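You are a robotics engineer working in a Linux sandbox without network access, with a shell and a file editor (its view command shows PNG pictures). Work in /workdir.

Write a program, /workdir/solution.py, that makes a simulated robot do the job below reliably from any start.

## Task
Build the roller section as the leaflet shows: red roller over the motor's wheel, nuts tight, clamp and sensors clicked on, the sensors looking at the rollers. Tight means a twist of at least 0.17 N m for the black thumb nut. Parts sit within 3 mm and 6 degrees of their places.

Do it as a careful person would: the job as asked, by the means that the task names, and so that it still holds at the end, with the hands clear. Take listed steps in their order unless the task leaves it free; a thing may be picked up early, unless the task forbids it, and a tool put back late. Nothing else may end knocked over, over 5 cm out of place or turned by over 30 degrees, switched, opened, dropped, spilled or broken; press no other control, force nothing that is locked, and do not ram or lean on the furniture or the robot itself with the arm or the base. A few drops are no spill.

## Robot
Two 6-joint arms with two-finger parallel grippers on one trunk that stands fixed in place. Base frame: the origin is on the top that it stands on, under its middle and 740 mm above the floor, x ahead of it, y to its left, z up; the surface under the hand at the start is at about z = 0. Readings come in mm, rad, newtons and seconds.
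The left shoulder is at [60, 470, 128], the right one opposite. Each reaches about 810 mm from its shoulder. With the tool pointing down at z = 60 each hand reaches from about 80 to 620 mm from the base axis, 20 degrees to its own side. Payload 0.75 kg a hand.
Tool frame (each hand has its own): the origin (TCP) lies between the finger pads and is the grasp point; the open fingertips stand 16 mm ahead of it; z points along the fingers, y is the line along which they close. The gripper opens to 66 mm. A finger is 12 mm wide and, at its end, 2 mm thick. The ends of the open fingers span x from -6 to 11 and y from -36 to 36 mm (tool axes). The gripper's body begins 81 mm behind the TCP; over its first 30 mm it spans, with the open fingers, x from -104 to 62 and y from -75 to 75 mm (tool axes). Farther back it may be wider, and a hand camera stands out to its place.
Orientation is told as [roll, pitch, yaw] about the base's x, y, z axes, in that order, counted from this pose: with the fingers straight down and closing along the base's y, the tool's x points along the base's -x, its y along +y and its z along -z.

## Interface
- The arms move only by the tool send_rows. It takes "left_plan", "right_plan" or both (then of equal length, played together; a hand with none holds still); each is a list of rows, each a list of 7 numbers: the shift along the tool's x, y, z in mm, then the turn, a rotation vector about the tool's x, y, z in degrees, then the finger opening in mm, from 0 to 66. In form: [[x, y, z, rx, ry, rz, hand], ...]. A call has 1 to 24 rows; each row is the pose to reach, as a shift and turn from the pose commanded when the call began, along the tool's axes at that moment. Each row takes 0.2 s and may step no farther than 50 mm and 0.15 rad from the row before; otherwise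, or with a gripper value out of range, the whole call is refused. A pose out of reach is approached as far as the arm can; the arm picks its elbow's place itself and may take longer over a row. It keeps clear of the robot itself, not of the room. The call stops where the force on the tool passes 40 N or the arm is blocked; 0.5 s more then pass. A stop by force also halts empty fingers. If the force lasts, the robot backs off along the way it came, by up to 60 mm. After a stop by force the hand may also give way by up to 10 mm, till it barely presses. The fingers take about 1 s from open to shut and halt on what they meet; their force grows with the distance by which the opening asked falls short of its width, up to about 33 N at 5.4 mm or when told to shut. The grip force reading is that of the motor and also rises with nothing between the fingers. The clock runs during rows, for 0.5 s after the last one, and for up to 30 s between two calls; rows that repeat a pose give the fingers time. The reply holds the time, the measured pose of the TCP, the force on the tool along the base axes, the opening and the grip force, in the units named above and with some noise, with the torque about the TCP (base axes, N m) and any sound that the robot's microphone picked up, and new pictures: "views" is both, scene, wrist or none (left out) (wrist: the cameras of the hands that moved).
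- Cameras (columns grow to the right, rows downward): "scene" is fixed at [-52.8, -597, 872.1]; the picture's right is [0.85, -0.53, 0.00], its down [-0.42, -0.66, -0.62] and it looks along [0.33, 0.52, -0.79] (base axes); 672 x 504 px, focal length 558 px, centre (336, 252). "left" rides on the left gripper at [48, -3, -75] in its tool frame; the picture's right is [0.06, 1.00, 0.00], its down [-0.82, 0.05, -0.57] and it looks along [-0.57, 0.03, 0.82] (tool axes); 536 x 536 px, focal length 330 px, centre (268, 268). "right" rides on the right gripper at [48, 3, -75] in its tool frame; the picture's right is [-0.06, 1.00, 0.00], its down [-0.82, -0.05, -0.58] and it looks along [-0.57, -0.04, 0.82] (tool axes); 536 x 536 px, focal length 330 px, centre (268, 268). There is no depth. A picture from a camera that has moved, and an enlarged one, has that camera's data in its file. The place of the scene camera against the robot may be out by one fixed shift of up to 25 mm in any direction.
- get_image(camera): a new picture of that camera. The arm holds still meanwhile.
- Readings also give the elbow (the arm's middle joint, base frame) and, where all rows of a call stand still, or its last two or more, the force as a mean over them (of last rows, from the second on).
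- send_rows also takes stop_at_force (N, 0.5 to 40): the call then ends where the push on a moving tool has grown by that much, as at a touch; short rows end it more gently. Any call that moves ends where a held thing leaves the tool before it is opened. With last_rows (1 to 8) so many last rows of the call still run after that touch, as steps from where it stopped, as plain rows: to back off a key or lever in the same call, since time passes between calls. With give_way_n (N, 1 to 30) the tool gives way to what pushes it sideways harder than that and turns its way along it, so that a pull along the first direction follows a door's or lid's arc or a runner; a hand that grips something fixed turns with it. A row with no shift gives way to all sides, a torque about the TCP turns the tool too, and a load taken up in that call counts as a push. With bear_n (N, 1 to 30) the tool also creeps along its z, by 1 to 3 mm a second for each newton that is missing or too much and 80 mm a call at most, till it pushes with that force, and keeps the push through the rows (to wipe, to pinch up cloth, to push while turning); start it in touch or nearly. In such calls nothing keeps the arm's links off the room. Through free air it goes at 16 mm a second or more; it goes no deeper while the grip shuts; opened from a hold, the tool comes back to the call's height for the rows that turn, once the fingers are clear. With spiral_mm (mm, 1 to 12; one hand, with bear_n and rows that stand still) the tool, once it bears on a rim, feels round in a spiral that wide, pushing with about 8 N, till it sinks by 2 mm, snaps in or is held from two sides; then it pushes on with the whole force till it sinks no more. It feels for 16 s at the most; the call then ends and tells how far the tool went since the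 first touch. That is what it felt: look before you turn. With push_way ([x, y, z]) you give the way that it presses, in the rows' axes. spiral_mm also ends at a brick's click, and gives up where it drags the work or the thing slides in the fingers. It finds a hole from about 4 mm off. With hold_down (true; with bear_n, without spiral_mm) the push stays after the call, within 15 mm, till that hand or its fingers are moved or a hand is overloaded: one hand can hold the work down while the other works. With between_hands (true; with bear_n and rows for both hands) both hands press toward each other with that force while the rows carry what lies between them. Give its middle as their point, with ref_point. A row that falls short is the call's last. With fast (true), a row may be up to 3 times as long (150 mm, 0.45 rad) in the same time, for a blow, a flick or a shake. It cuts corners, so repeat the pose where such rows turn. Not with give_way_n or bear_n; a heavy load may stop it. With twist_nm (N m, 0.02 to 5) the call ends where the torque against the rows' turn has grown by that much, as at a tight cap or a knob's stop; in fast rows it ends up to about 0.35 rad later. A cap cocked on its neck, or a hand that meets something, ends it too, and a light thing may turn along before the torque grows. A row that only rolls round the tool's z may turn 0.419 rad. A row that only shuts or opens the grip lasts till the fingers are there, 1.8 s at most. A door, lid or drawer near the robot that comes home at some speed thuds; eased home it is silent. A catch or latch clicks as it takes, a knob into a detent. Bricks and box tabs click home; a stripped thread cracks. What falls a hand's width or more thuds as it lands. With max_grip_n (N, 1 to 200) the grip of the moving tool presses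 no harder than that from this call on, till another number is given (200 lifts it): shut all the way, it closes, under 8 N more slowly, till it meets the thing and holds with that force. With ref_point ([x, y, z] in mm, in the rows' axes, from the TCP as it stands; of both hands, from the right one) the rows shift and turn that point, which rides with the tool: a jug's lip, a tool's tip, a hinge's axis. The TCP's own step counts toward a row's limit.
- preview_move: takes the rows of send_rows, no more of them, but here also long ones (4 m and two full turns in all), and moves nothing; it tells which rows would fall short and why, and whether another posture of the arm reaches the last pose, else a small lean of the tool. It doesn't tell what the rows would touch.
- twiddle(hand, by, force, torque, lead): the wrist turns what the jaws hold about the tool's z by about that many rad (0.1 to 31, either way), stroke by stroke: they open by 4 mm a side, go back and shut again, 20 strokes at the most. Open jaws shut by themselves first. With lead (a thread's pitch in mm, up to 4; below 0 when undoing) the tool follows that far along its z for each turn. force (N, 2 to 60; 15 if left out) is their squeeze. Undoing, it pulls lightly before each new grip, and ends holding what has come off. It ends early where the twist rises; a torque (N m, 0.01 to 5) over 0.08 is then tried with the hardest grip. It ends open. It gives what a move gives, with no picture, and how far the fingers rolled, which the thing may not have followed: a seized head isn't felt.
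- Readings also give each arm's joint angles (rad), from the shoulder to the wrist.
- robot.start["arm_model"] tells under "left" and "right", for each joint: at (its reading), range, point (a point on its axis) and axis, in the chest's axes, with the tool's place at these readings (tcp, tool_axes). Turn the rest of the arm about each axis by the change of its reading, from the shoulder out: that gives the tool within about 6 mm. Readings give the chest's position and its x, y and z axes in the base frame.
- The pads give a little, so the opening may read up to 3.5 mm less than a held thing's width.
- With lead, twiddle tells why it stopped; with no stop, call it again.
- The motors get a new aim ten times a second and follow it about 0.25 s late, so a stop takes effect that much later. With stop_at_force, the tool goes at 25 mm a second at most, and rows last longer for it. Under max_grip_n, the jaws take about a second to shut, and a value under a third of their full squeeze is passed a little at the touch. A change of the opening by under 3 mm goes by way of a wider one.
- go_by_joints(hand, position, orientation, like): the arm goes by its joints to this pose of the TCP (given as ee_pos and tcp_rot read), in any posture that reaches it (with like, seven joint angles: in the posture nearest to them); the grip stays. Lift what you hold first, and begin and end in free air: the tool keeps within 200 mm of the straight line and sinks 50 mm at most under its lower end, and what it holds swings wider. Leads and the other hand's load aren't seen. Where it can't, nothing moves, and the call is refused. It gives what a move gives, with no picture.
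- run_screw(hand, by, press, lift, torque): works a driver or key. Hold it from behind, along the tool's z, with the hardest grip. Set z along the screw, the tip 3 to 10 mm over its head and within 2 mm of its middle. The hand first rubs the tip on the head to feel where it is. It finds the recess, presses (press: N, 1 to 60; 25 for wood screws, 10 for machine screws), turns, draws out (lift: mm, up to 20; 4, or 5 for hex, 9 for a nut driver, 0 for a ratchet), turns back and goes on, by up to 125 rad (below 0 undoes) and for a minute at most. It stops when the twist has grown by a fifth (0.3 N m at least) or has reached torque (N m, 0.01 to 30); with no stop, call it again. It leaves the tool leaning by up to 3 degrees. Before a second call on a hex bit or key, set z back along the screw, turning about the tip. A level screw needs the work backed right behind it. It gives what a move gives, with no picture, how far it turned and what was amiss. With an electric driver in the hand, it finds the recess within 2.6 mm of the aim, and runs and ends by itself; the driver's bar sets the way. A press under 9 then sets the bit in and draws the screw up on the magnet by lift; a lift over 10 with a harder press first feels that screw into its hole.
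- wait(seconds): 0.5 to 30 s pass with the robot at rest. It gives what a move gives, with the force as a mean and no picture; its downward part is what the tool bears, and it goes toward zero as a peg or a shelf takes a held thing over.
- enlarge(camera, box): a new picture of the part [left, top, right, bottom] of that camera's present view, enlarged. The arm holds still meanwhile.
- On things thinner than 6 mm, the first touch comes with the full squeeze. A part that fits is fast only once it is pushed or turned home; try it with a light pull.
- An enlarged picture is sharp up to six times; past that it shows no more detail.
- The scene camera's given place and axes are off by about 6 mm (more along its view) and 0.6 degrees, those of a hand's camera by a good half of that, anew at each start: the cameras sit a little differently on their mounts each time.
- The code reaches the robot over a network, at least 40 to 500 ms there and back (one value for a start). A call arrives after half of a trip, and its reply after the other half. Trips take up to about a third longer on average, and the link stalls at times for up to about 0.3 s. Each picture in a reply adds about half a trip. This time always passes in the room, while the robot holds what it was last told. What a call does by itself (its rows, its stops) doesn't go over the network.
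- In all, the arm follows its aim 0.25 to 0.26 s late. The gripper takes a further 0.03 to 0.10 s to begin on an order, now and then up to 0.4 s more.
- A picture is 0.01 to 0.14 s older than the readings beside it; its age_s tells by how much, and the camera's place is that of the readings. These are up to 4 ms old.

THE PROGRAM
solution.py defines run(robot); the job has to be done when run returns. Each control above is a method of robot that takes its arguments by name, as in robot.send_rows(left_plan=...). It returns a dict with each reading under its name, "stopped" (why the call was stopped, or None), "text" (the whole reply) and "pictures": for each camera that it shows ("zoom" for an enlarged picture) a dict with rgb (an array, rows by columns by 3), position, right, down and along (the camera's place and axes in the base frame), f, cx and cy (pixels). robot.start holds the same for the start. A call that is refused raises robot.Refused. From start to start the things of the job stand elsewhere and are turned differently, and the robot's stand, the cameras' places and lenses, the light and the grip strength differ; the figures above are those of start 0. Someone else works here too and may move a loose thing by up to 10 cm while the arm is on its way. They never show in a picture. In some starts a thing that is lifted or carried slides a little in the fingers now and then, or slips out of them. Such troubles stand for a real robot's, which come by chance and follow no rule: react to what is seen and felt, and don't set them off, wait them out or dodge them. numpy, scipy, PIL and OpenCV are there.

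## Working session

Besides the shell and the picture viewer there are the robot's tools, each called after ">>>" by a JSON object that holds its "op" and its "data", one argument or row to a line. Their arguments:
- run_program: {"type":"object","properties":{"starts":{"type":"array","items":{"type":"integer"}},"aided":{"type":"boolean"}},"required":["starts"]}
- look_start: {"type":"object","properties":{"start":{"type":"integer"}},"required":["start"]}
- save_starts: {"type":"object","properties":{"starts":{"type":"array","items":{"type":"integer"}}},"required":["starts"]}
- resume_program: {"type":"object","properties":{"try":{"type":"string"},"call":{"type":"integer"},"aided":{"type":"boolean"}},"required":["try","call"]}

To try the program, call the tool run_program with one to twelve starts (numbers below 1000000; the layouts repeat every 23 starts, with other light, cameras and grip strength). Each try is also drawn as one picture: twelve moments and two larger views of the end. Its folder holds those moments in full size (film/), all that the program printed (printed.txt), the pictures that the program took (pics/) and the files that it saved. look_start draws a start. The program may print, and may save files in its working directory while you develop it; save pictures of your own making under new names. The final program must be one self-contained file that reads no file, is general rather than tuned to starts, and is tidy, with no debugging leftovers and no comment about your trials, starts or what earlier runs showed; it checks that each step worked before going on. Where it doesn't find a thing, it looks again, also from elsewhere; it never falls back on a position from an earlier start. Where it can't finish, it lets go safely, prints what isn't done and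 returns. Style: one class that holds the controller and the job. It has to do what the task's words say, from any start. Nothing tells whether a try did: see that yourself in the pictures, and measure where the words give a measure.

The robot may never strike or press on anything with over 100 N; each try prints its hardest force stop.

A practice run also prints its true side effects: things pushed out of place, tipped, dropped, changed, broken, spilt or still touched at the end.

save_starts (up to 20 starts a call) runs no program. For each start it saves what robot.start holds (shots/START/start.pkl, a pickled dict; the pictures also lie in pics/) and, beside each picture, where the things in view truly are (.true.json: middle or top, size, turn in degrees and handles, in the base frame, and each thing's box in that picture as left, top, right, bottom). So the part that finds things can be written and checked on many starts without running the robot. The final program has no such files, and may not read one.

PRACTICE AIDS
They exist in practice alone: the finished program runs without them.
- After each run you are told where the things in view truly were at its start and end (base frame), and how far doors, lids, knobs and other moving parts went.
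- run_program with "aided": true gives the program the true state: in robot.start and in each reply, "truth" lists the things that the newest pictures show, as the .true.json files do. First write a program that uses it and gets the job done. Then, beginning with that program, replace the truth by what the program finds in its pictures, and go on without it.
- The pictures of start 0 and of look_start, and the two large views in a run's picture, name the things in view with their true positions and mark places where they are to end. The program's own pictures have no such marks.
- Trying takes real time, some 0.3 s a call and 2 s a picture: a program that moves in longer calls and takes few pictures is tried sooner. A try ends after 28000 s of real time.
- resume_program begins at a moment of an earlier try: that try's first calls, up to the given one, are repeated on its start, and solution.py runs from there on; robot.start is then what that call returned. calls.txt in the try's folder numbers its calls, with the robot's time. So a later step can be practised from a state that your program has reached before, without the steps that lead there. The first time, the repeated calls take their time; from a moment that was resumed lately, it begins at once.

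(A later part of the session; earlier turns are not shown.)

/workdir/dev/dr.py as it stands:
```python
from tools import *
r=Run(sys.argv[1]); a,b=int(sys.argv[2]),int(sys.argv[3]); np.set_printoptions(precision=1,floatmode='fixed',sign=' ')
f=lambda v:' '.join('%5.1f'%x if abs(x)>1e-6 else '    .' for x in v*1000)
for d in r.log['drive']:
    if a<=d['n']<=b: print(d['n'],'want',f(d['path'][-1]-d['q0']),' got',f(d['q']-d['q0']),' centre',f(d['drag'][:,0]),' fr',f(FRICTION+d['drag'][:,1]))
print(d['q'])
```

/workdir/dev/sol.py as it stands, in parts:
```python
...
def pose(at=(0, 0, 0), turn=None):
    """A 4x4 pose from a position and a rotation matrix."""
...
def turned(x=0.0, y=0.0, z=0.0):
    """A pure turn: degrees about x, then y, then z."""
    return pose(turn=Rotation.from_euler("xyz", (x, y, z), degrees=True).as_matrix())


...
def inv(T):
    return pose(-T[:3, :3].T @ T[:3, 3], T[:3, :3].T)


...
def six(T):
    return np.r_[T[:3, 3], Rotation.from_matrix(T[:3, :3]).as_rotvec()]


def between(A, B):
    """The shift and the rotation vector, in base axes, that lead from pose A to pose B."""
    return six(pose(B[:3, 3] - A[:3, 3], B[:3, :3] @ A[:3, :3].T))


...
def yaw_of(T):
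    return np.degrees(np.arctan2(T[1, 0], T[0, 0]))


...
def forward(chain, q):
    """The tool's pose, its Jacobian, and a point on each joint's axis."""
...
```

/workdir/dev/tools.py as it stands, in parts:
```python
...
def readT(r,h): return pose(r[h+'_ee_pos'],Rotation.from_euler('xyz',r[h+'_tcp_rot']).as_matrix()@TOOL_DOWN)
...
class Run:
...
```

```bash
cd /workdir/runs/014_start2; grep -v "^   pic\|fetch\|free_hands" dev.txt | cut -c1-170 | sed -n '1,150p'
```

```text
#2 t=2 cpu=2 find_plate
#5 t=8 cpu=3 calibrate left
#23 t=48 cpu=6 calibrate right
#42 t=95 cpu=9 survey
#42 t=95 cpu=9 search  
#50 t=122 cpu=26 search  
#59 t=150 cpu=33 search  
==== step 0 motor call 97
#97 t=234 cpu=42 relay  
#97 t=234 cpu=44 pick right motor cost 0.06 [114.11 -190.44 24.02 | -0.12 -0.17 76.42]
   #105 servo 1 calls from [0.62 0.50 -0.46 | -0.15 0.31 0.13] to [-0.50 -0.46 -0.10 | -0.29 0.20 -0.11]
   #106 fingers 0 -> 22.9 32.4
#107 t=250 cpu=46 set_down right 
#110 t=258 cpu=46 release right 
   #111 fingers 34.0 -> 33.9 0.1
#112 t=261 cpu=46 pick left motor cost 1.94 [149.78 -14.29 25.00 | -0.00 -0.00 -90.01]
   #124 servo 3 calls from [0.97 1.91 -1.91 | 0.46 -0.06 0.10] to [0.01 -0.46 0.33 | -0.06 0.02 0.01]
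   #125 fingers 0 -> 23.6 32.2
#126 t=284 cpu=48 insert left  
   held in plate [-78.56 -1.70 24.98 | -0.27 0.69 0.08] F [2.4, -3.7, -3.6] w 23.3
   held in plate [-76.16 -1.18 7.80 | -0.65 -1.16 -0.58] F [2.7, -3.8, -0.8] w 23.3
   #135 servo 5 calls from [1.01 -0.69 -3.05 | 1.16 -0.66 0.58] to [-0.07 0.25 -2.32 | 0.80 0.53 0.10]
#135 t=298 cpu=49 dip left 5.651077827842657
   held in plate [-76.24 -1.47 5.51 | 0.31 -0.57 -0.17] F [0.2, -1.1, 2.1] w 23.3
#137 t=300 cpu=50 dip left -2.388745032348343
   held in plate [-76.16 -2.18 8.07 | 0.50 -0.85 -0.01] F [2.2, -1.8, -1.8] w 23.3
   #142 servo 3 calls from [2.41 -0.56 -3.25 | 0.85 0.50 0.01] to [-0.09 0.06 -2.31 | 1.11 0.94 -0.14]
   held in plate [-76.04 -1.05 7.20 | 0.98 -0.99 0.13] F [2.8, -3.0, -2.2] w 23.3
   #148 servo 5 calls from [1.46 -0.49 -2.41 | 1.00 0.97 -0.13] to [0.15 -0.10 -2.40 | 1.11 0.99 -0.08]
#148 t=316 cpu=51 dip left 5.675959834140594
   held in plate [-76.40 -1.47 5.53 | 0.78 -0.84 0.05] F [-3.7, 5.0, 0.6] w 23.3
#150 t=317 cpu=52 dip left -2.5588812430017738
   held in plate [-75.65 -1.71 7.70 | 0.99 -1.09 0.18] F [4.7, -7.1, -3.2] w 23.3
   #160 servo 8 calls from [2.11 0.54 -2.93 | 1.09 0.98 -0.18] to [0.46 0.27 -2.65 | 0.81 1.47 -0.11]
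   held in plate [-76.69 -1.62 7.75 | 1.42 -0.73 0.08] F [2.5, -2.9, -2.8] w 23.3
   #174 servo 13 calls from [2.23 -0.33 -2.89 | 0.74 1.41 -0.08] to [0.72 0.40 -3.09 | 0.62 2.07 -0.07]
#174 t=352 cpu=54 dip left 6.477619047838147
   held in plate [-76.75 -1.53 5.88 | 1.88 -0.36 0.08] F [1.1, -1.3, 2.5] w 23.3
#176 t=353 cpu=54 dip left -1.874659646808051
   held in plate [-74.91 -3.17 8.16 | 1.98 -0.65 0.21] F [1.2, -1.8, -2.8] w 23.3
   #192 servo 14 calls from [4.04 0.07 -3.28 | 0.67 1.98 -0.21] to [1.33 0.31 -2.64 | 0.91 2.35 0.06]
   held in plate [-75.16 -1.67 7.59 | 2.29 -0.84 -0.05] F [1.7, -2.5, -2.1] w 23.3
   #196 servo 3 calls from [2.72 -0.25 -2.74 | 0.86 2.29 0.05] to [0.06 0.14 -2.32 | 0.09 0.59 0.14]
#196 t=382 cpu=56 dip left 5.805336534353941
   held in plate [-75.77 -1.23 5.71 | 0.44 0.06 -0.33] F [0.3, -1.0, 3.1] w 23.3
#198 t=383 cpu=56 dip left -1.8377345387221071
   held in plate [-75.07 -1.49 7.78 | 0.60 -0.16 -0.21] F [3.5, -6.4, -1.9] w 23.3
   #205 servo 5 calls from [2.41 0.85 -2.81 | 0.17 0.60 0.21] to [-0.25 0.46 -2.38 | 0.20 0.91 -0.19]
   held in plate [-75.99 -0.38 7.60 | 0.88 -0.15 0.13] F [-0.3, 2.0, -3.3] w 23.3
   #211 servo 5 calls from [1.35 -0.05 -2.63 | 0.15 0.88 -0.13] to [-0.08 0.41 -2.92 | 0.48 1.16 -0.21]
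#211 t=402 cpu=58 dip left 6.32981689998609
   held in plate [-75.14 -1.02 2.42 | 0.03 -0.17 0.80] F [-1.8, 1.4, -0.3] w 23.3
#214 t=406 cpu=58 press left 6
   held in plate [-77.65 -0.38 3.08 | 1.44 2.53 -0.40] F [2.6, -3.7, -1.4] w 23.3
  !! insert: the motor doesn't go all the way down
#217 t=409 cpu=59 set_down left 
#220 t=416 cpu=59 release left 
   #221 fingers 34.0 -> 33.4 0.0
#222 t=420 cpu=59 pick left motor cost 1.94 [149.45 -13.21 25.00 | 0.00 0.00 -89.46]
   #232 servo 4 calls from [1.49 -1.23 -1.47 | 0.20 -0.04 -0.00] to [0.01 -0.57 1.98 | 0.14 -0.03 0.04]
   #233 fingers 0 -> 22.9 32.3
#234 t=435 cpu=61 insert left  
   held in plate [-76.20 0.15 25.67 | 0.06 -0.92 -0.75] F [6.5, -8.0, -2.5] w 22.9
   held in plate [-77.78 -2.63 9.04 | -0.20 0.15 -0.22] F [-4.4, 6.2, -3.9] w 22.9
   #243 servo 5 calls from [2.59 -1.73 -4.00 | -0.15 -0.19 0.22] to [-0.45 0.41 -2.49 | 0.12 0.42 0.16]
   held in plate [-76.00 -0.76 7.83 | 0.34 -0.11 -0.18] F [-1.3, 2.6, -4.2] w 22.9
   #248 servo 4 calls from [0.94 -0.05 -2.85 | 0.11 0.34 0.18] to [0.15 0.38 -2.69 | -0.07 0.34 0.15]
#248 t=456 cpu=63 dip left 6.205700388315318
   held in plate [-76.51 -1.64 5.78 | 0.10 0.42 -0.19] F [-2.9, 5.2, -1.3] w 22.9
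#250 t=458 cpu=64 dip left -2.0122416828889715
   held in plate [-75.29 -2.08 8.98 | 0.24 0.01 -0.07] F [0.8, -1.2, -2.7] w 22.9
   #254 servo 2 calls from [2.20 0.70 -3.98 | -0.01 0.24 0.07] to [-0.15 0.78 -3.61 | -0.08 0.54 0.24]
   held in plate [-75.77 -1.08 8.81 | 0.49 0.11 -0.23] F [2.7, -2.0, -1.1] w 23.2
   #260 servo 5 calls from [1.34 0.27 -3.78 | -0.11 0.50 0.23] to [-0.28 0.72 -3.02 | -0.15 0.56 -0.23]
#260 t=472 cpu=65 dip left 6.555380634537576
   held in plate [-76.10 -1.54 5.80 | 0.19 0.49 0.11] F [-3.7, 5.6, -0.2] w 23.2
#262 t=474 cpu=66 dip left -2.0391828881044756
   held in plate [-74.92 -1.71 8.26 | 0.39 0.10 0.26] F [4.3, -6.1, -0.5] w 23.2
   #268 servo 4 calls from [1.83 1.81 -3.23 | -0.10 0.40 -0.26] to [-0.33 1.02 -3.15 | -0.18 0.19 0.09]
   held in plate [-76.16 -1.08 8.44 | 0.08 0.20 -0.08] F [-2.7, 4.4, -2.2] w 23.2
   #271 servo 2 calls from [1.14 0.62 -3.40 | -0.20 0.08 0.08] to [-0.35 0.78 -2.44 | -0.46 0.39 0.09]
#271 t=486 cpu=67 dip left 6.0543025189223325
   held in plate [-76.71 -1.16 5.88 | 0.14 0.73 -0.20] F [-5.0, 8.5, -1.2] w 23.2
#273 t=488 cpu=67 dip left -2.1299572109151033
   held in plate [-75.69 -1.41 6.82 | 0.19 0.44 -0.02] F [7.3, -9.4, -2.4] w 23.2
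   #281 servo 6 calls from [1.49 -0.22 -1.71 | -0.43 0.19 0.02] to [-0.26 0.52 -2.25 | -0.10 0.48 0.11]
#281 t=500 cpu=68 dip left 5.773638284369394
   held in plate [-75.74 -1.46 5.71 | 0.20 0.34 -0.27] F [-3.6, 4.9, -2.3] w 23.2
#283 t=502 cpu=69 dip left -2.020598897652966
   held in plate [-75.18 -3.18 7.60 | 0.36 -0.03 -0.11] F [2.6, -4.3, -3.1] w 23.2
   #291 servo 6 calls from [3.96 0.78 -2.61 | 0.03 0.36 0.11] to [0.11 0.31 -3.08 | 0.22 0.81 -0.07]
   held in plate [-76.14 -0.66 8.25 | 0.79 -0.17 0.00] F [-1.8, 3.1, -3.3] w 23.2
   #297 servo 5 calls from [1.59 -0.22 -3.29 | 0.18 0.79 -0.00] to [-0.02 0.26 -2.35 | 0.35 1.06 -0.05]
#297 t=521 cpu=70 dip left 5.783456848479618
   held in plate [-77.64 -0.37 3.75 | 0.68 1.52 -0.21] F [1.3, -1.2, -1.2] w 23.2
#299 t=523 cpu=71 dip left -4.814116164483071
   held in plate [-76.70 -0.61 9.72 | 1.03 0.76 -0.03] F [1.9, -2.9, -0.7] w 23.2
   #309 servo 8 calls from [0.45 -0.39 -4.53 | -0.75 1.04 0.03] to [-0.02 0.99 -2.74 | -0.54 1.11 -0.06]
#309 t=538 cpu=71 dip left 6.373118803967449
   held in plate [-76.14 -1.62 5.97 | 0.82 0.86 0.02] F [-1.8, 4.0, 1.3] w 23.2
#311 t=539 cpu=72 dip left -2.1276212875098324
  !! insert: the motor doesn't go onto its seat
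FAILED 0 the motor doesn't go onto its seat
==== step 1 clamp call 312
#312 t=542 cpu=72 set_down left 
#315 t=549 cpu=72 release left 
   #316 fingers 34.0 -> 34.1 0.1
#317 t=552 cpu=73 relay  
#317 t=552 cpu=73 relay  
FAILED 1 the clamp is out of reach
==== step 2 green frame call 317
#317 t=552 cpu=75 pick right green frame cost 1.41 [474.54 -167.98 56.96 | 6.10 -6.59 86.27]
   #327 servo 2 calls from [1.12 0.65 -1.00 | 0.17 -0.01 0.02] to [0.57 0.01 0.23 | 0.26 0.05 -0.09]
   #328 fingers 0 -> 7.8 32.0
#329 t=576 cpu=78 insert right  
   held in plate [-0.12 38.54 31.29 | -0.29 -0.34 -0.23] F [12.7, 24.3, 1.3] w 7.8
   held in plate [-2.47 39.98 15.93 | 0.12 -0.04 -0.36] F [2.7, 4.5, -2.3] w 7.8
   #348 servo 14 calls from [-4.85 -2.48 1.07 | 0.04 0.12 0.36] to [-0.31 0.38 -1.66 | -0.07 -0.69 -0.03]
   held in plate [1.49 34.67 19.24 | -0.71 0.04 -0.02] F [-4.6, -9.5, -4.8] w 7.8
   #363 servo 14 calls from [-0.39 1.54 -2.24 | -0.05 -0.71 0.02] to [-0.69 -0.27 -3.56 | -0.31 -0.72 0.07]
#363 t=628 cpu=81 dip right 7.075439879969011
   held in plate [2.16 34.02 17.12 | -1.02 -0.37 -0.11] F [-8.3, -13.4, -5.7] w 7.8
#365 t=629 cpu=81 dip right -3.4098328291219424
   held in plate [2.07 34.25 24.51 | -0.69 0.19 -0.13] F [-1.3, -0.2, -1.6] w 7.8
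   #369 servo 2 calls from [0.06 2.27 -7.50 | -0.20 -0.69 0.13] to [-0.92 -0.25 -1.45 | 0.00 -0.81 -0.04]
   held in plate [0.36 35.65 18.66 | -0.70 0.09 -0.06] F [8.0, 14.5, 0.1] w 7.8
   #384 servo 14 calls from [-1.36 0.46 -1.66 | -0.10 -0.69 0.06] to [-1.06 -0.13 -2.69 | -0.32 -1.07 -0.12]
#384 t=656 cpu=83 dip right 6.209703705889048
   held in plate [0.70 35.29 14.96 | -1.15 -0.03 0.13] F [2.7, 5.1, 0.4] w 7.8
#387 t=661 cpu=83 press right 6
   held in plate [-3.69 36.10 11.61 | 0.44 3.17 -0.24] F [-8.4, -13.5, -5.7] w 7.8
  !! insert: the green frame doesn't go all the way down
#390 t=664 cpu=84 set_down right 
#394 t=674 cpu=85 release right 
   #395 fingers 18.0 -> 17.6 0.1
#396 t=678 cpu=85 pick right green frame cost 1.42 [476.19 -171.58 56.96 | 6.01 -6.43 85.98]
   #403 servo 1 calls from [-0.09 0.56 -1.36 | 0.04 0.50 0.04] to [-0.57 -0.36 -0.77 | -0.07 0.60 0.02]
   #404 fingers 0 -> 7.2 32.0
#405 t=689 cpu=87 insert right  
   held in plate [1.54 37.81 38.93 | -0.19 0.06 -0.14] F [-4.9, -8.3, -6.2] w 7.2
   held in plate [-0.31 40.21 21.68 | 0.20 0.30 0.01] F [7.2, 13.5, 2.5] w 7.2
   #424 servo 14 calls from [-5.01 0.04 -4.69 | -0.30 0.20 -0.01] to [-0.11 0.27 -3.20 | -0.85 -0.47 -0.03]
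   held in plate [-1.76 35.20 19.02 | -0.23 0.86 -0.04] F [6.1, 10.7, 0.8] w 7.2
   #435 servo 10 calls from [-0.45 -0.85 -2.00 | -0.86 -0.22 0.04] to [-0.61 0.11 -0.98 | -0.22 -0.44 0.09]
#435 t=734 cpu=89 dip right 4.483455893977446
   held in plate [0.94 34.64 15.27 | -0.63 0.08 -0.27] F [1.0, 0.6, -1.3] w 7.2
#438 t=739 cpu=90 press right 6
   held in plate [0.93 33.82 -0.29 | 0.03 -0.14 0.05] F [5.0, 10.3, 0.9] w 7.2
#441 t=742 cpu=90 release right plate
   #442 fingers 18.0 -> 17.4 0.0
```

```bash
cd /workdir/runs/014_start2; awk '/^#126 /,/^#217 /' dev.txt | cut -c1-150 | grep -v wide | head -70; cd ../../dev; python dr.py 014_start2 128 176 | cut -c1-95
```

```text
#126 t=284 cpu=48 insert left  
   pic [128] l plate sup 0.95 n 476 move [0.05 -1.30 1.12 | -0.10 -0.08 -0.02] sd [0.12 0.06 0.11 | 0.11 0.04 0.03] sw -0.2 
   pic [128] l motor sup 0.76 n 197 move [0.07 0.10 -0.03 | 0.13 -0.11 0.04] sd [0.11 0.18 0.14 | 0.39 0.18 0.11] sw -0.4 
   held in plate [-78.56 -1.70 24.98 | -0.27 0.69 0.08] F [2.4, -3.7, -3.6] w 23.3
   pic [130] l plate sup 0.97 n 439 move [-0.01 -0.10 0.12 | -0.02 0.00 -0.00] sd [0.10 0.05 0.09 | 0.09 0.04 0.03] sw -0.4 
   pic [130] l motor sup 0.71 n 201 move [-0.03 -0.03 0.03 | -0.04 0.06 0.02] sd [0.08 0.13 0.10 | 0.29 0.13 0.08] sw -0.3 
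   held in plate [-76.16 -1.18 7.80 | -0.65 -1.16 -0.58] F [2.7, -3.8, -0.8] w 23.3
   #135 servo 5 calls from [1.01 -0.69 -3.05 | 1.16 -0.66 0.58] to [-0.07 0.25 -2.32 | 0.80 0.53 0.10]
#135 t=298 cpu=49 dip left 5.651077827842657
   pic [137] l plate sup 0.96 n 445 move [-0.07 -0.07 -0.12 | -0.02 0.00 -0.02] sd [0.10 0.05 0.09 | 0.09 0.04 0.03] sw -0.5 
   pic [137] l motor sup 0.81 n 186 move [0.01 0.00 0.00 | 0.00 -0.04 0.02] sd [0.08 0.15 0.11 | 0.34 0.12 0.08] sw -0.9 
   held in plate [-76.24 -1.47 5.51 | 0.31 -0.57 -0.17] F [0.2, -1.1, 2.1] w 23.3
#137 t=300 cpu=50 dip left -2.388745032348343
   pic [139] l plate sup 0.96 n 454 move [-0.13 0.04 0.09 | -0.01 0.01 -0.00] sd [0.10 0.05 0.10 | 0.09 0.04 0.03] sw -0.5 
   pic [139] l motor sup 0.81 n 190 move [0.00 -0.01 -0.01 | -0.00 -0.01 0.00] sd [0.07 0.12 0.09 | 0.28 0.09 0.07] sw -0.9 
   held in plate [-76.16 -2.18 8.07 | 0.50 -0.85 -0.01] F [2.2, -1.8, -1.8] w 23.3
   #142 servo 3 calls from [2.41 -0.56 -3.25 | 0.85 0.50 0.01] to [-0.09 0.06 -2.31 | 1.11 0.94 -0.14]
   pic [143] l plate sup 0.96 n 447 move [0.07 0.13 -0.09 | 0.02 0.01 -0.00] sd [0.09 0.05 0.09 | 0.08 0.03 0.02] sw -0.6 
   pic [143] l motor sup 0.76 n 202 move [-0.01 0.02 0.00 | 0.06 -0.01 -0.01] sd [0.06 0.11 0.08 | 0.24 0.08 0.06] sw -0.9 
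   held in plate [-76.04 -1.05 7.20 | 0.98 -0.99 0.13] F [2.8, -3.0, -2.2] w 23.3
   #148 servo 5 calls from [1.46 -0.49 -2.41 | 1.00 0.97 -0.13] to [0.15 -0.10 -2.40 | 1.11 0.99 -0.08]
#148 t=316 cpu=51 dip left 5.675959834140594
   pic [150] l plate sup 0.96 n 446 move [0.04 -0.10 0.23 | -0.02 -0.03 0.00] sd [0.10 0.05 0.09 | 0.08 0.04 0.03] sw -0.5 
   pic [150] l motor sup 0.79 n 201 move [0.00 -0.01 -0.00 | -0.02 -0.01 0.01] sd [0.05 0.10 0.07 | 0.22 0.07 0.05] sw -0.9 
   held in plate [-76.40 -1.47 5.53 | 0.78 -0.84 0.05] F [-3.7, 5.0, 0.6] w 23.3
#150 t=317 cpu=52 dip left -2.5588812430017738
   pic [152] l plate sup 0.96 n 451 move [-0.04 -0.36 -0.02 | -0.03 0.00 -0.00] sd [0.10 0.05 0.10 | 0.08 0.04 0.03] sw -0.5 
   pic [152] l motor sup 0.81 n 194 move [0.00 -0.01 -0.01 | -0.01 -0.01 0.01] sd [0.05 0.09 0.06 | 0.20 0.07 0.05] sw -0.9 
   held in plate [-75.65 -1.71 7.70 | 0.99 -1.09 0.18] F [4.7, -7.1, -3.2] w 23.3
   #160 servo 8 calls from [2.11 0.54 -2.93 | 1.09 0.98 -0.18] to [0.46 0.27 -2.65 | 0.81 1.47 -0.11]
   pic [161] l plate sup 0.96 n 457 move [0.01 0.18 -0.06 | 0.00 0.00 -0.01] sd [0.09 0.05 0.09 | 0.08 0.03 0.03] sw -0.5 
   pic [161] l motor sup 0.77 n 207 move [0.00 -0.01 -0.01 | -0.02 -0.01 0.01] sd [0.05 0.08 0.06 | 0.18 0.06 0.04] sw -0.9 
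   held in plate [-76.69 -1.62 7.75 | 1.42 -0.73 0.08] F [2.5, -2.9, -2.8] w 23.3
   #174 servo 13 calls from [2.23 -0.33 -2.89 | 0.74 1.41 -0.08] to [0.72 0.40 -3.09 | 0.62 2.07 -0.07]
#174 t=352 cpu=54 dip left 6.477619047838147
   pic [176] l plate sup 0.96 n 460 move [-0.01 -0.26 -0.03 | -0.02 -0.00 -0.01] sd [0.10 0.05 0.10 | 0.09 0.04 0.03] sw -0.5 
   pic [176] l motor sup 0.76 n 207 move [0.00 -0.01 -0.00 | -0.00 -0.01 0.01] sd [0.04 0.08 0.06 | 0.17 0.06 0.04] sw -0.9 
   held in plate [-76.75 -1.53 5.88 | 1.88 -0.36 0.08] F [1.1, -1.3, 2.5] w 23.3
#176 t=353 cpu=54 dip left -1.874659646808051
   pic [178] l plate sup 0.95 n 480 move [-0.24 0.30 0.12 | 0.05 -0.01 -0.01] sd [0.08 0.05 0.10 | 0.09 0.04 0.03] sw -0.4 
   pic [178] l motor sup 0.78 n 200 move [0.01 -0.02 -0.01 | -0.01 -0.01 0.01] sd [0.04 0.07 0.05 | 0.16 0.06 0.04] sw -0.9 
   held in plate [-74.91 -3.17 8.16 | 1.98 -0.65 0.21] F [1.2, -1.8, -2.8] w 23.3
   #192 servo 14 calls from [4.04 0.07 -3.28 | 0.67 1.98 -0.21] to [1.33 0.31 -2.64 | 0.91 2.35 0.06]
   pic [193] l plate sup 0.93 n 473 move [-0.02 -0.29 0.07 | -0.01 0.00 0.00] sd [0.08 0.05 0.10 | 0.08 0.04 0.03] sw -0.3 
   pic [193] l motor sup 0.78 n 209 move [0.00 -0.01 -0.01 | -0.00 -0.01 0.01] sd [0.04 0.07 0.05 | 0.16 0.05 0.04] sw -1.0 
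   held in plate [-75.16 -1.67 7.59 | 2.29 -0.84 -0.05] F [1.7, -2.5, -2.1] w 23.3
   #196 servo 3 calls from [2.72 -0.25 -2.74 | 0.86 2.29 0.05] to [0.06 0.14 -2.32 | 0.09 0.59 0.14]
#196 t=382 cpu=56 dip left 5.805336534353941
   pic [198] l plate sup 0.95 n 441 move [0.24 0.16 -0.01 | -0.01 -0.01 0.01] sd [0.10 0.05 0.09 | 0.09 0.04 0.03] sw -0.4 
   pic [198] l motor sup 0.79 n 186 move [0.00 -0.01 -0.00 | -0.00 -0.01 0.01] sd [0.04 0.07 0.05 | 0.15 0.05 0.04] sw -0.8 
   held in plate [-75.77 -1.23 5.71 | 0.44 0.06 -0.33] F [0.3, -1.0, 3.1] w 23.3
#198 t=383 cpu=56 dip left -1.8377345387221071
   pic [200] l plate sup 0.93 n 460 move [-0.10 -0.30 0.07 | 0.00 -0.00 -0.01] sd [0.09 0.05 0.10 | 0.09 0.04 0.03] sw -0.3 
   pic [200] l motor sup 0.79 n 208 move [0.00 -0.01 -0.01 | -0.01 -0.01 0.01] sd [0.04 0.06 0.05 | 0.14 0.05 0.03] sw -0.9 
   held in plate [-75.07 -1.49 7.78 | 0.60 -0.16 -0.21] F [3.5, -6.4, -1.9] w 23.3
   #205 servo 5 calls from [2.41 0.85 -2.81 | 0.17 0.60 0.21] to [-0.25 0.46 -2.38 | 0.20 0.91 -0.19]
   pic [206] l plate sup 0.94 n 458 move [0.05 0.28 0.14 | 0.00 -0.00 0.01] sd [0.09 0.05 0.09 | 0.08 0.03 0.03] sw -0.4 
   pic [206] l motor sup 0.74 n 209 move [0.00 -0.01 -0.00 | 0.00 -0.01 0.01] sd [0.04 0.06 0.05 | 0.14 0.05 0.03] sw -0.9 
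   held in plate [-75.99 -0.38 7.60 | 0.88 -0.15 0.13] F [-0.3, 2.0, -3.3] w 23.3
   #211 servo 5 calls from [1.35 -0.05 -2.63 | 0.15 0.88 -0.13] to [-0.08 0.41 -2.92 | 0.48 1.16 -0.21]
#211 t=402 cpu=58 dip left 6.32981689998609
   pic [213] l plate sup 0.95 n 456 move [-0.07 -0.34 -0.14 | -0.04 -0.00 0.00] sd [0.10 0.05 0.09 | 0.09 0.04 0.03] sw -0.5 
   pic [213] l motor sup 0.67 n 206 move [-0.02 0.00 -0.01 | 0.04 0.03 -0.00] sd [0.04 0.06 0.04 | 0.13 0.04 0.03] sw -0.2 
   held in plate [-75.14 -1.02 2.42 | 0.03 -0.17 0.80] F [-1.8, 1.4, -0.3] w 23.3
#214 t=406 cpu=58 press left 6
   pic [217] l plate sup 0.88 n 486 move [0.25 -0.24 0.16 | -0.00 -0.02 -0.00] sd [0.09 0.05 0.09 | 0.09 0.04 0.03] sw -0.4 
   pic [217] l motor sup 0.55 n 233 move [-0.07 -0.03 -0.06 | -0.09 0.34 0.04] sd [0.07 0.17 0.11 | 0.38 0.13 0.10] sw 1.4 
   held in plate [-77.65 -0.38 3.08 | 1.44 2.53 -0.40] F [2.6, -3.7, -1.4] w 23.3
  !! insert: the motor doesn't go all the way down
#217 t=409 cpu=59 free_hands
129 want  -1.4  24.0  21.6   3.1 -57.7  -4.3  got  -2.2  20.4  24.8   1.4 -57.9  -3.0  centre  
131 want     .   1.2     .  -4.9  -7.1  12.2  got  -0.9   2.9  -0.8  -4.6  -7.3  12.2  centre  
132 want  12.6  -1.4     . -26.1     .  24.3  got   8.9  -0.2   0.1 -24.4  -0.2  22.6  centre  
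133 want     .     .     .   6.5     .  -4.9  got   0.2  -0.0   0.1   1.8   0.2  -6.8  centre  
134 want     .     .     .   4.2     .   2.1  got  -0.0  -0.2   0.4   2.3  -0.1   7.0  centre  
135 want     .     .     .   2.0     .  -5.5  got   0.5  -0.4   0.2   1.4  -0.3  -7.1  centre  
136 want     .  12.9     .     .     .     .  got  -0.3   4.8  -0.6   0.1   0.7  -2.1  centre  
138 want     .  -5.5     .     .     .     .  got  -0.4  -5.5  -0.8  -1.3  -0.4   3.3  centre  
140 want     .   1.7     .  -8.5  -9.3   3.8  got  -2.1   3.6  -2.3  -6.6 -11.1   3.2  centre  
141 want     .     .     .   2.1   4.9  -2.9  got  -0.1  -0.9   1.9   1.6   1.4  -5.9  centre  
142 want     .     .     .     .     .   4.6  got  -0.0  -0.3   0.2   0.1  -0.3   5.6  centre  
144 want     .     .     .  -4.2  -5.1     .  got  -2.5   2.4  -3.6  -2.2  -0.6  -1.9  centre  
145 want     .     .     .   3.4     .  -3.3  got  -0.1  -0.2   0.1   1.9   0.3  -6.6  centre  
146 want     .     .     .   1.7     .   2.7  got   0.1  -0.1   0.1   0.1   0.1   0.0  centre  
147 want     .     .     .     .     .   4.8  got     .     .     .     .     .     .  centre  
148 want     .     .     .     .     .   4.8  got  -0.0  -0.1   0.1   1.2  -0.3   4.5  centre  
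149 want     .  12.9     .     .     .     .  got   0.2   3.4   0.4   0.2   0.1   0.8  centre  
151 want     .  -5.8     .     .     .     .  got  -0.5  -2.6  -3.6  -1.5  -0.0   3.0  centre  
153 want     .   1.0     .  -9.7  -3.2     .  got  -0.1   3.0  -2.6  -9.7  -4.5   5.2  centre  
154 want     .     .     .     .   4.8  -4.0  got   0.5   0.7  -0.2   1.5   4.4  -5.1  centre  
155 want     .  -0.9     .  -2.7     .   2.6  got  -0.2  -0.3   0.3  -1.8  -0.8   6.4  centre  
156 want     .     .     .     .     .  -4.6  got   0.1  -0.4   0.3   0.1   0.0   0.0  centre  
157 want     .     .     .     .     .  -5.3  got   0.1   0.0  -0.4   1.1   0.6  -8.3  centre  
158 want     .     .     .  -2.2     .   4.6  got   0.7  -0.1   0.2  -2.6  -0.2   8.9  centre  
159 want     .     .     .     .     .  -4.7  got  -0.2  -0.2   0.1   1.7   0.5  -2.4  centre  
160 want     .     .     .  -2.2     .  -1.6  got   0.1  -0.2   0.0  -1.7  -0.2   0.4  centre  
162 want     .   1.0     .  -6.6  -6.8   1.5  got   1.1   3.4  -0.8  -3.6  -6.7   5.7  centre  
163 want     .  -1.8     .  -5.8     .     .  got   1.2  -0.5   0.1  -5.2  -3.3   3.9  centre  
164 want     .  -1.3     .  -3.2   4.3  -2.9  got   0.3  -1.1   0.6  -4.1   1.3  -0.8  centre  
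165 want     .     .     .     .   2.3     .  got   0.0  -0.1  -0.2   1.6   2.0   0.5  centre  
166 want     .     .     .  -1.4     .  -1.5  got  -0.3   0.1  -0.1  -1.5   1.8  -0.7  centre  
167 want     .     .     .     .     .  -1.5  got   0.2  -0.3  -0.4   0.1   0.2   0.1  centre  
168 want     .     .     .     .     .  -1.6  got   0.1   0.0  -0.8   0.0   1.2   0.0  centre  
169 want     .   0.9     .     .     .  -2.0  got   0.1   0.0  -0.2  -1.7   1.2  -3.2  centre  
170 want     .   1.0     .   1.7  -1.6   1.8  got  -0.3  -0.1   0.3   2.3   2.1   5.2  centre  
171 want     .   0.9     .     .  -4.3  -3.9  got   0.4  -0.2  -0.4  -0.5  -2.2  -2.0  centre  
172 want     .   1.3     .     .  -1.5  -1.8  got  -0.0   0.2  -0.4  -0.1   1.9  -0.0  centre  
173 want     .   1.3     .     .  -2.9  -1.6  got   0.3   0.2  -0.3  -0.2  -0.3   0.1  centre  
174 want     .   1.4     .     .  -2.2  -1.9  got  -0.0   0.1  -0.1   0.4  -2.0  -0.1  centre  
175 want     .  14.8     .     .     .     .  got  -0.2   5.2  -0.1   0.1  -0.8   0.7  centre  
[ 1.0  0.7  0.8 -0.0  1.6  1.0]
```

```bash
cd /workdir/dev; cat > t22.py <<'E'
from tools import *
r=Run(sys.argv[1]); a,b=int(sys.argv[2]),int(sys.argv[3])
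D={d['n']:d for d in r.log['drive']}
seen=set()
for m in r.meas:
    n=m['n'][0]
    if a<n<b and n-1 in D and n not in seen:
        seen.add(n); ch=Bag(**r.log['chains'][m['side']])
        print(n,((m['q']-D[n-1]['q'])*1000).round(1), between(forward(ch,D[n-1]['q'])[0],forward(ch,m['q'])[0])[:3], r.raw[n].get('age_s'))
C={c[0]:c for c in r.log['calls']}
for n in range(140,146): print(n,C[n][1],{k:v for k,v in C[n][3].items() if k in('t','left_ee_pos','left_tcp_rot')}, r.raw.get(n,{}).get('position'))
E
python t22.py 014_start2 100 220
```

```text
102 [ 0.6 -2.6  2.6 -1.7 -0.3  3.3] [-0.04 -0.72  0.1 ] 0.067
104 [ 1.1 -3.2  2.9 -2.   0.   3.9] [-0.17 -0.81  0.26] 0.065
109 [-0.2 -1.8  3.1 -2.  -1.3  2.3] [ 0.33 -0.65  0.  ] 0.064
117 [ 2.4 -1.   2.7  1.1 -0.1  2.3] [-1.53  0.39 -0.3 ] 0.094
119 [ 2.9 -1.9  2.6  1.3 -0.1  2.4] [-1.76  0.29  0.18] 0.091
121 [ 2.6 -2.2  4.4  1.9 -1.9  1.1] [-1.76  0.49 -0.14] 0.069
128 [ 2.  -3.1  3.9  0.8  0.2  1.5] [-1.47  0.33  0.3 ] 0.083
130 [ 2.3 -2.7  4.2  0.7  0.4  2.2] [-1.64  0.43  0.07] 0.084
137 [ 2.1 -3.2  4.7  1.2 -0.1  1.6] [-1.66  0.44  0.13] 0.066
139 [ 1.6 -3.5  5.1  1.  -0.7  0.9] [-1.46  0.61  0.13] 0.088
143 [ 2.7 -2.2  3.6 -1.2  0.7  3.2] [-1.45  0.45  0.01] 0.097
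150 [ 2.1 -2.5  3.6  0.6  0.4  0.4] [-1.44  0.36  0.1 ] 0.085
152 [ 2.8 -3.3  5.   0.9 -0.7  1.7] [-1.85  0.32  0.11] 0.095
161 [ 2.4 -3.3  4.7 -0.1  0.2  1.4] [-1.59  0.57  0.18] 0.08
176 [ 2.6 -3.   4.6  0.8 -0.1  1.3] [-1.78  0.39  0.05] 0.08
178 [ 2.2 -3.3  4.8  0.5 -0.3  0.6] [-1.55  0.52  0.14] 0.093
193 [ 2.5 -3.5  4.9  0.3  0.1  2.2] [-1.7   0.56  0.18] 0.079
198 [ 1.8 -2.   3.4  0.5  0.4  1.3] [-1.31  0.41 -0.05] 0.08
200 [ 2.3 -3.1  4.5  0.6 -0.1  1.3] [-1.61  0.43  0.15] 0.069
206 [ 2.1 -3.2  3.9 -0.1  0.4  1.1] [-1.35  0.44  0.38] 0.074
213 [ 2.4 -2.5  4.6  1.3 -0.4  1.1] [-1.76  0.35 -0.15] 0.071
219 [ 2.9 -1.8  2.3  1.3  1.2  2.4] [-1.8   0.48  0.22] 0.083
140 send_rows {'t': 304.6, 'left_ee_pos': [302.2, 102.4, 50.2], 'left_tcp_rot': [0.007, -0.021, -1.522]} None
141 send_rows {'t': 306.1, 'left_ee_pos': [301.5, 103.0, 50.1], 'left_tcp_rot': [0.005, -0.019, -1.527]} None
142 send_rows {'t': 307.5, 'left_ee_pos': [301.5, 103.0, 50.2], 'left_tcp_rot': [0.005, -0.021, -1.522]} None
143 get_image {} [295.4 153.1 124.1]
144 send_rows {'t': 309.7, 'left_ee_pos': [301.9, 103.3, 50.1], 'left_tcp_rot': [0.007, -0.019, -1.522]} None
145 send_rows {'t': 311.2, 'left_ee_pos': [301.6, 103.2, 50.2], 'left_tcp_rot': [0.006, -0.019, -1.527]} None
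```

```bash
cd /workdir/dev; cat > t23.py <<'E'
from tools import *
for name in sys.argv[1:]:
  r=Run(name)
  C={c[0]:c for c in r.log['calls']}
  for side in ('left','right'):
    rows=[]
    for n,raw in r.raw.items():
        if C[n][2].get('camera')==side and side+'_ee_pos' in C[n-1][3]:
            R=readT(C[n-1][3],side)
            told=pose(raw['position'],Rotation.from_matrix(np.array([raw['right'],raw['down'],raw['along']],float).T).as_matrix())
            d=six(inv(R)@told@inv(r.log['mounts'][side])); rows.append(np.r_[n,yaw_of(R@turned(z=180)),d[:3],d[3:]*1000])
    rows=np.array(rows); print(name,side,'mean',rows[:,2:].mean(0),'sd',rows[:,2:].std(0))
    if name==sys.argv[1]: print(rows[:14])
print(r.raw[n])
E
python t23.py 014_start2 014_start0 014_start3 014_start4
```

```text
014_start2 left mean [ 0.25 -1.07 -0.18  0.94  0.36  0.4 ] sd [0.42 0.75 0.17 0.78 1.04 0.66]
[[   5.     -9.8     0.37   -0.38   -0.08    1.62    0.2    -0.18]
 [   7.    -10.08    0.45   -0.04   -0.14   -0.26    0.68    0.2 ]
 [   9.    -24.58    0.39   -0.7    -0.48    1.2     0.66    0.4 ]
 [  11.     -0.4    -0.03   -0.21    0.05    0.14    0.43    0.24]
 [  13.    -89.61    0.53   -1.74   -0.02    0.36    1.78   -0.01]
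 [  15.   -119.98   -0.06   -1.93    0.02    1.96    0.59    0.7 ]
 [  18.     60.28   -1.46   -0.23   -0.32    1.47   -0.22    0.49]
 [  20.     90.18   -1.39   -0.8     0.01    1.2    -0.99   -0.44]
 [  23.     -9.51   -0.15   -0.12   -0.35   -0.67   -0.68    1.55]
 [  53.      0.     -0.11   -0.25   -0.12    0.4    -0.37    0.34]
 [  55.      1.09   -0.51   -0.36    0.      1.42   -0.67   -0.21]
 [  57.      0.69   -0.18    0.12   -0.22    0.6    -0.02    0.1 ]
 [  59.      0.92   -0.03   -0.02   -0.08   -0.42   -0.76    0.23]
 [  61.    -88.98    0.74   -1.92    0.02    1.65    1.49    0.52]]
014_start2 right mean [ 0.32 -0.02 -0.25  1.24  0.1   1.02] sd [0.44 0.32 0.22 1.18 1.09 0.75]
[[ 26.     9.97   0.21   0.04  -0.33  -0.24   0.8    0.  ]
 [ 28.    24.01  -0.01  -0.22  -0.34   0.79   0.22   1.95]
 [ 30.    -1.32  -0.32   0.11  -0.22   0.86  -0.45   0.87]
 [ 32.    88.52   1.45   0.51  -0.6    0.04   4.34   1.09]
 [ 34.   118.72   1.09   0.35  -0.2    1.71   0.86   0.76]
 [ 37.   -60.91   0.03   0.9   -0.16   1.43   1.23   0.23]
 [ 39.   -91.5    0.15   1.05  -0.3    1.87   2.17   0.24]
 [ 42.     8.42  -0.09   0.06  -0.17   1.2    0.26   1.9 ]
 [ 44.    -2.58  -0.04   0.19  -0.21   0.57  -0.21   0.62]
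 [ 46.    -2.69  -0.01   0.91  -0.21  -2.     1.63  -1.39]
 [ 48.    -2.29  -0.41   0.04  -0.36   0.66   0.99   1.04]
 [ 50.    -1.6   -0.04   0.    -0.06   0.38   0.65   1.19]
 [ 80.    88.18   0.78   0.02  -0.13   1.71  -0.96   0.04]
 [ 82.    27.9    0.13  -0.16  -0.28  -0.62  -1.     0.73]]
014_start0 left mean [ 0.77 -0.62  0.07 -0.66 -0.35  0.44] sd [0.35 0.35 0.17 0.71 0.65 0.66]
014_start0 right mean [ 0.42  0.2   0.03 -1.34  1.22 -0.06] sd [0.45 0.26 0.28 0.79 0.79 0.6 ]
014_start3 left mean [ 1.    0.53 -0.05 -0.39 -0.88 -1.26] sd [0.63 0.46 0.18 0.68 0.66 0.6 ]
014_start3 right mean [-0.07  0.32  0.1   0.73  1.15  0.6 ] sd [0.24 0.45 0.24 0.6  0.75 0.71]
014_start4 left mean [ 1.38 -0.12 -0.24  0.11  0.93 -0.42] sd [0.74 0.25 0.21 0.86 1.   0.68]
014_start4 right mean [ 0.35  0.56 -0.04  1.3   0.57 -0.31] sd [0.44 0.32 0.24 1.47 0.77 0.79]
{'position': array([320.7, -27. , 233.9]), 'right': array([0.07, 1.  , 0.05]), 'down': array([ 0.82, -0.09,  0.56]), 'along': array([ 0.56, -0.  , -0.83]), 'f': 330.4, 'cx': 268.0, 'cy': 268.0, 'age_s': 0.031, 'n': 935}
```

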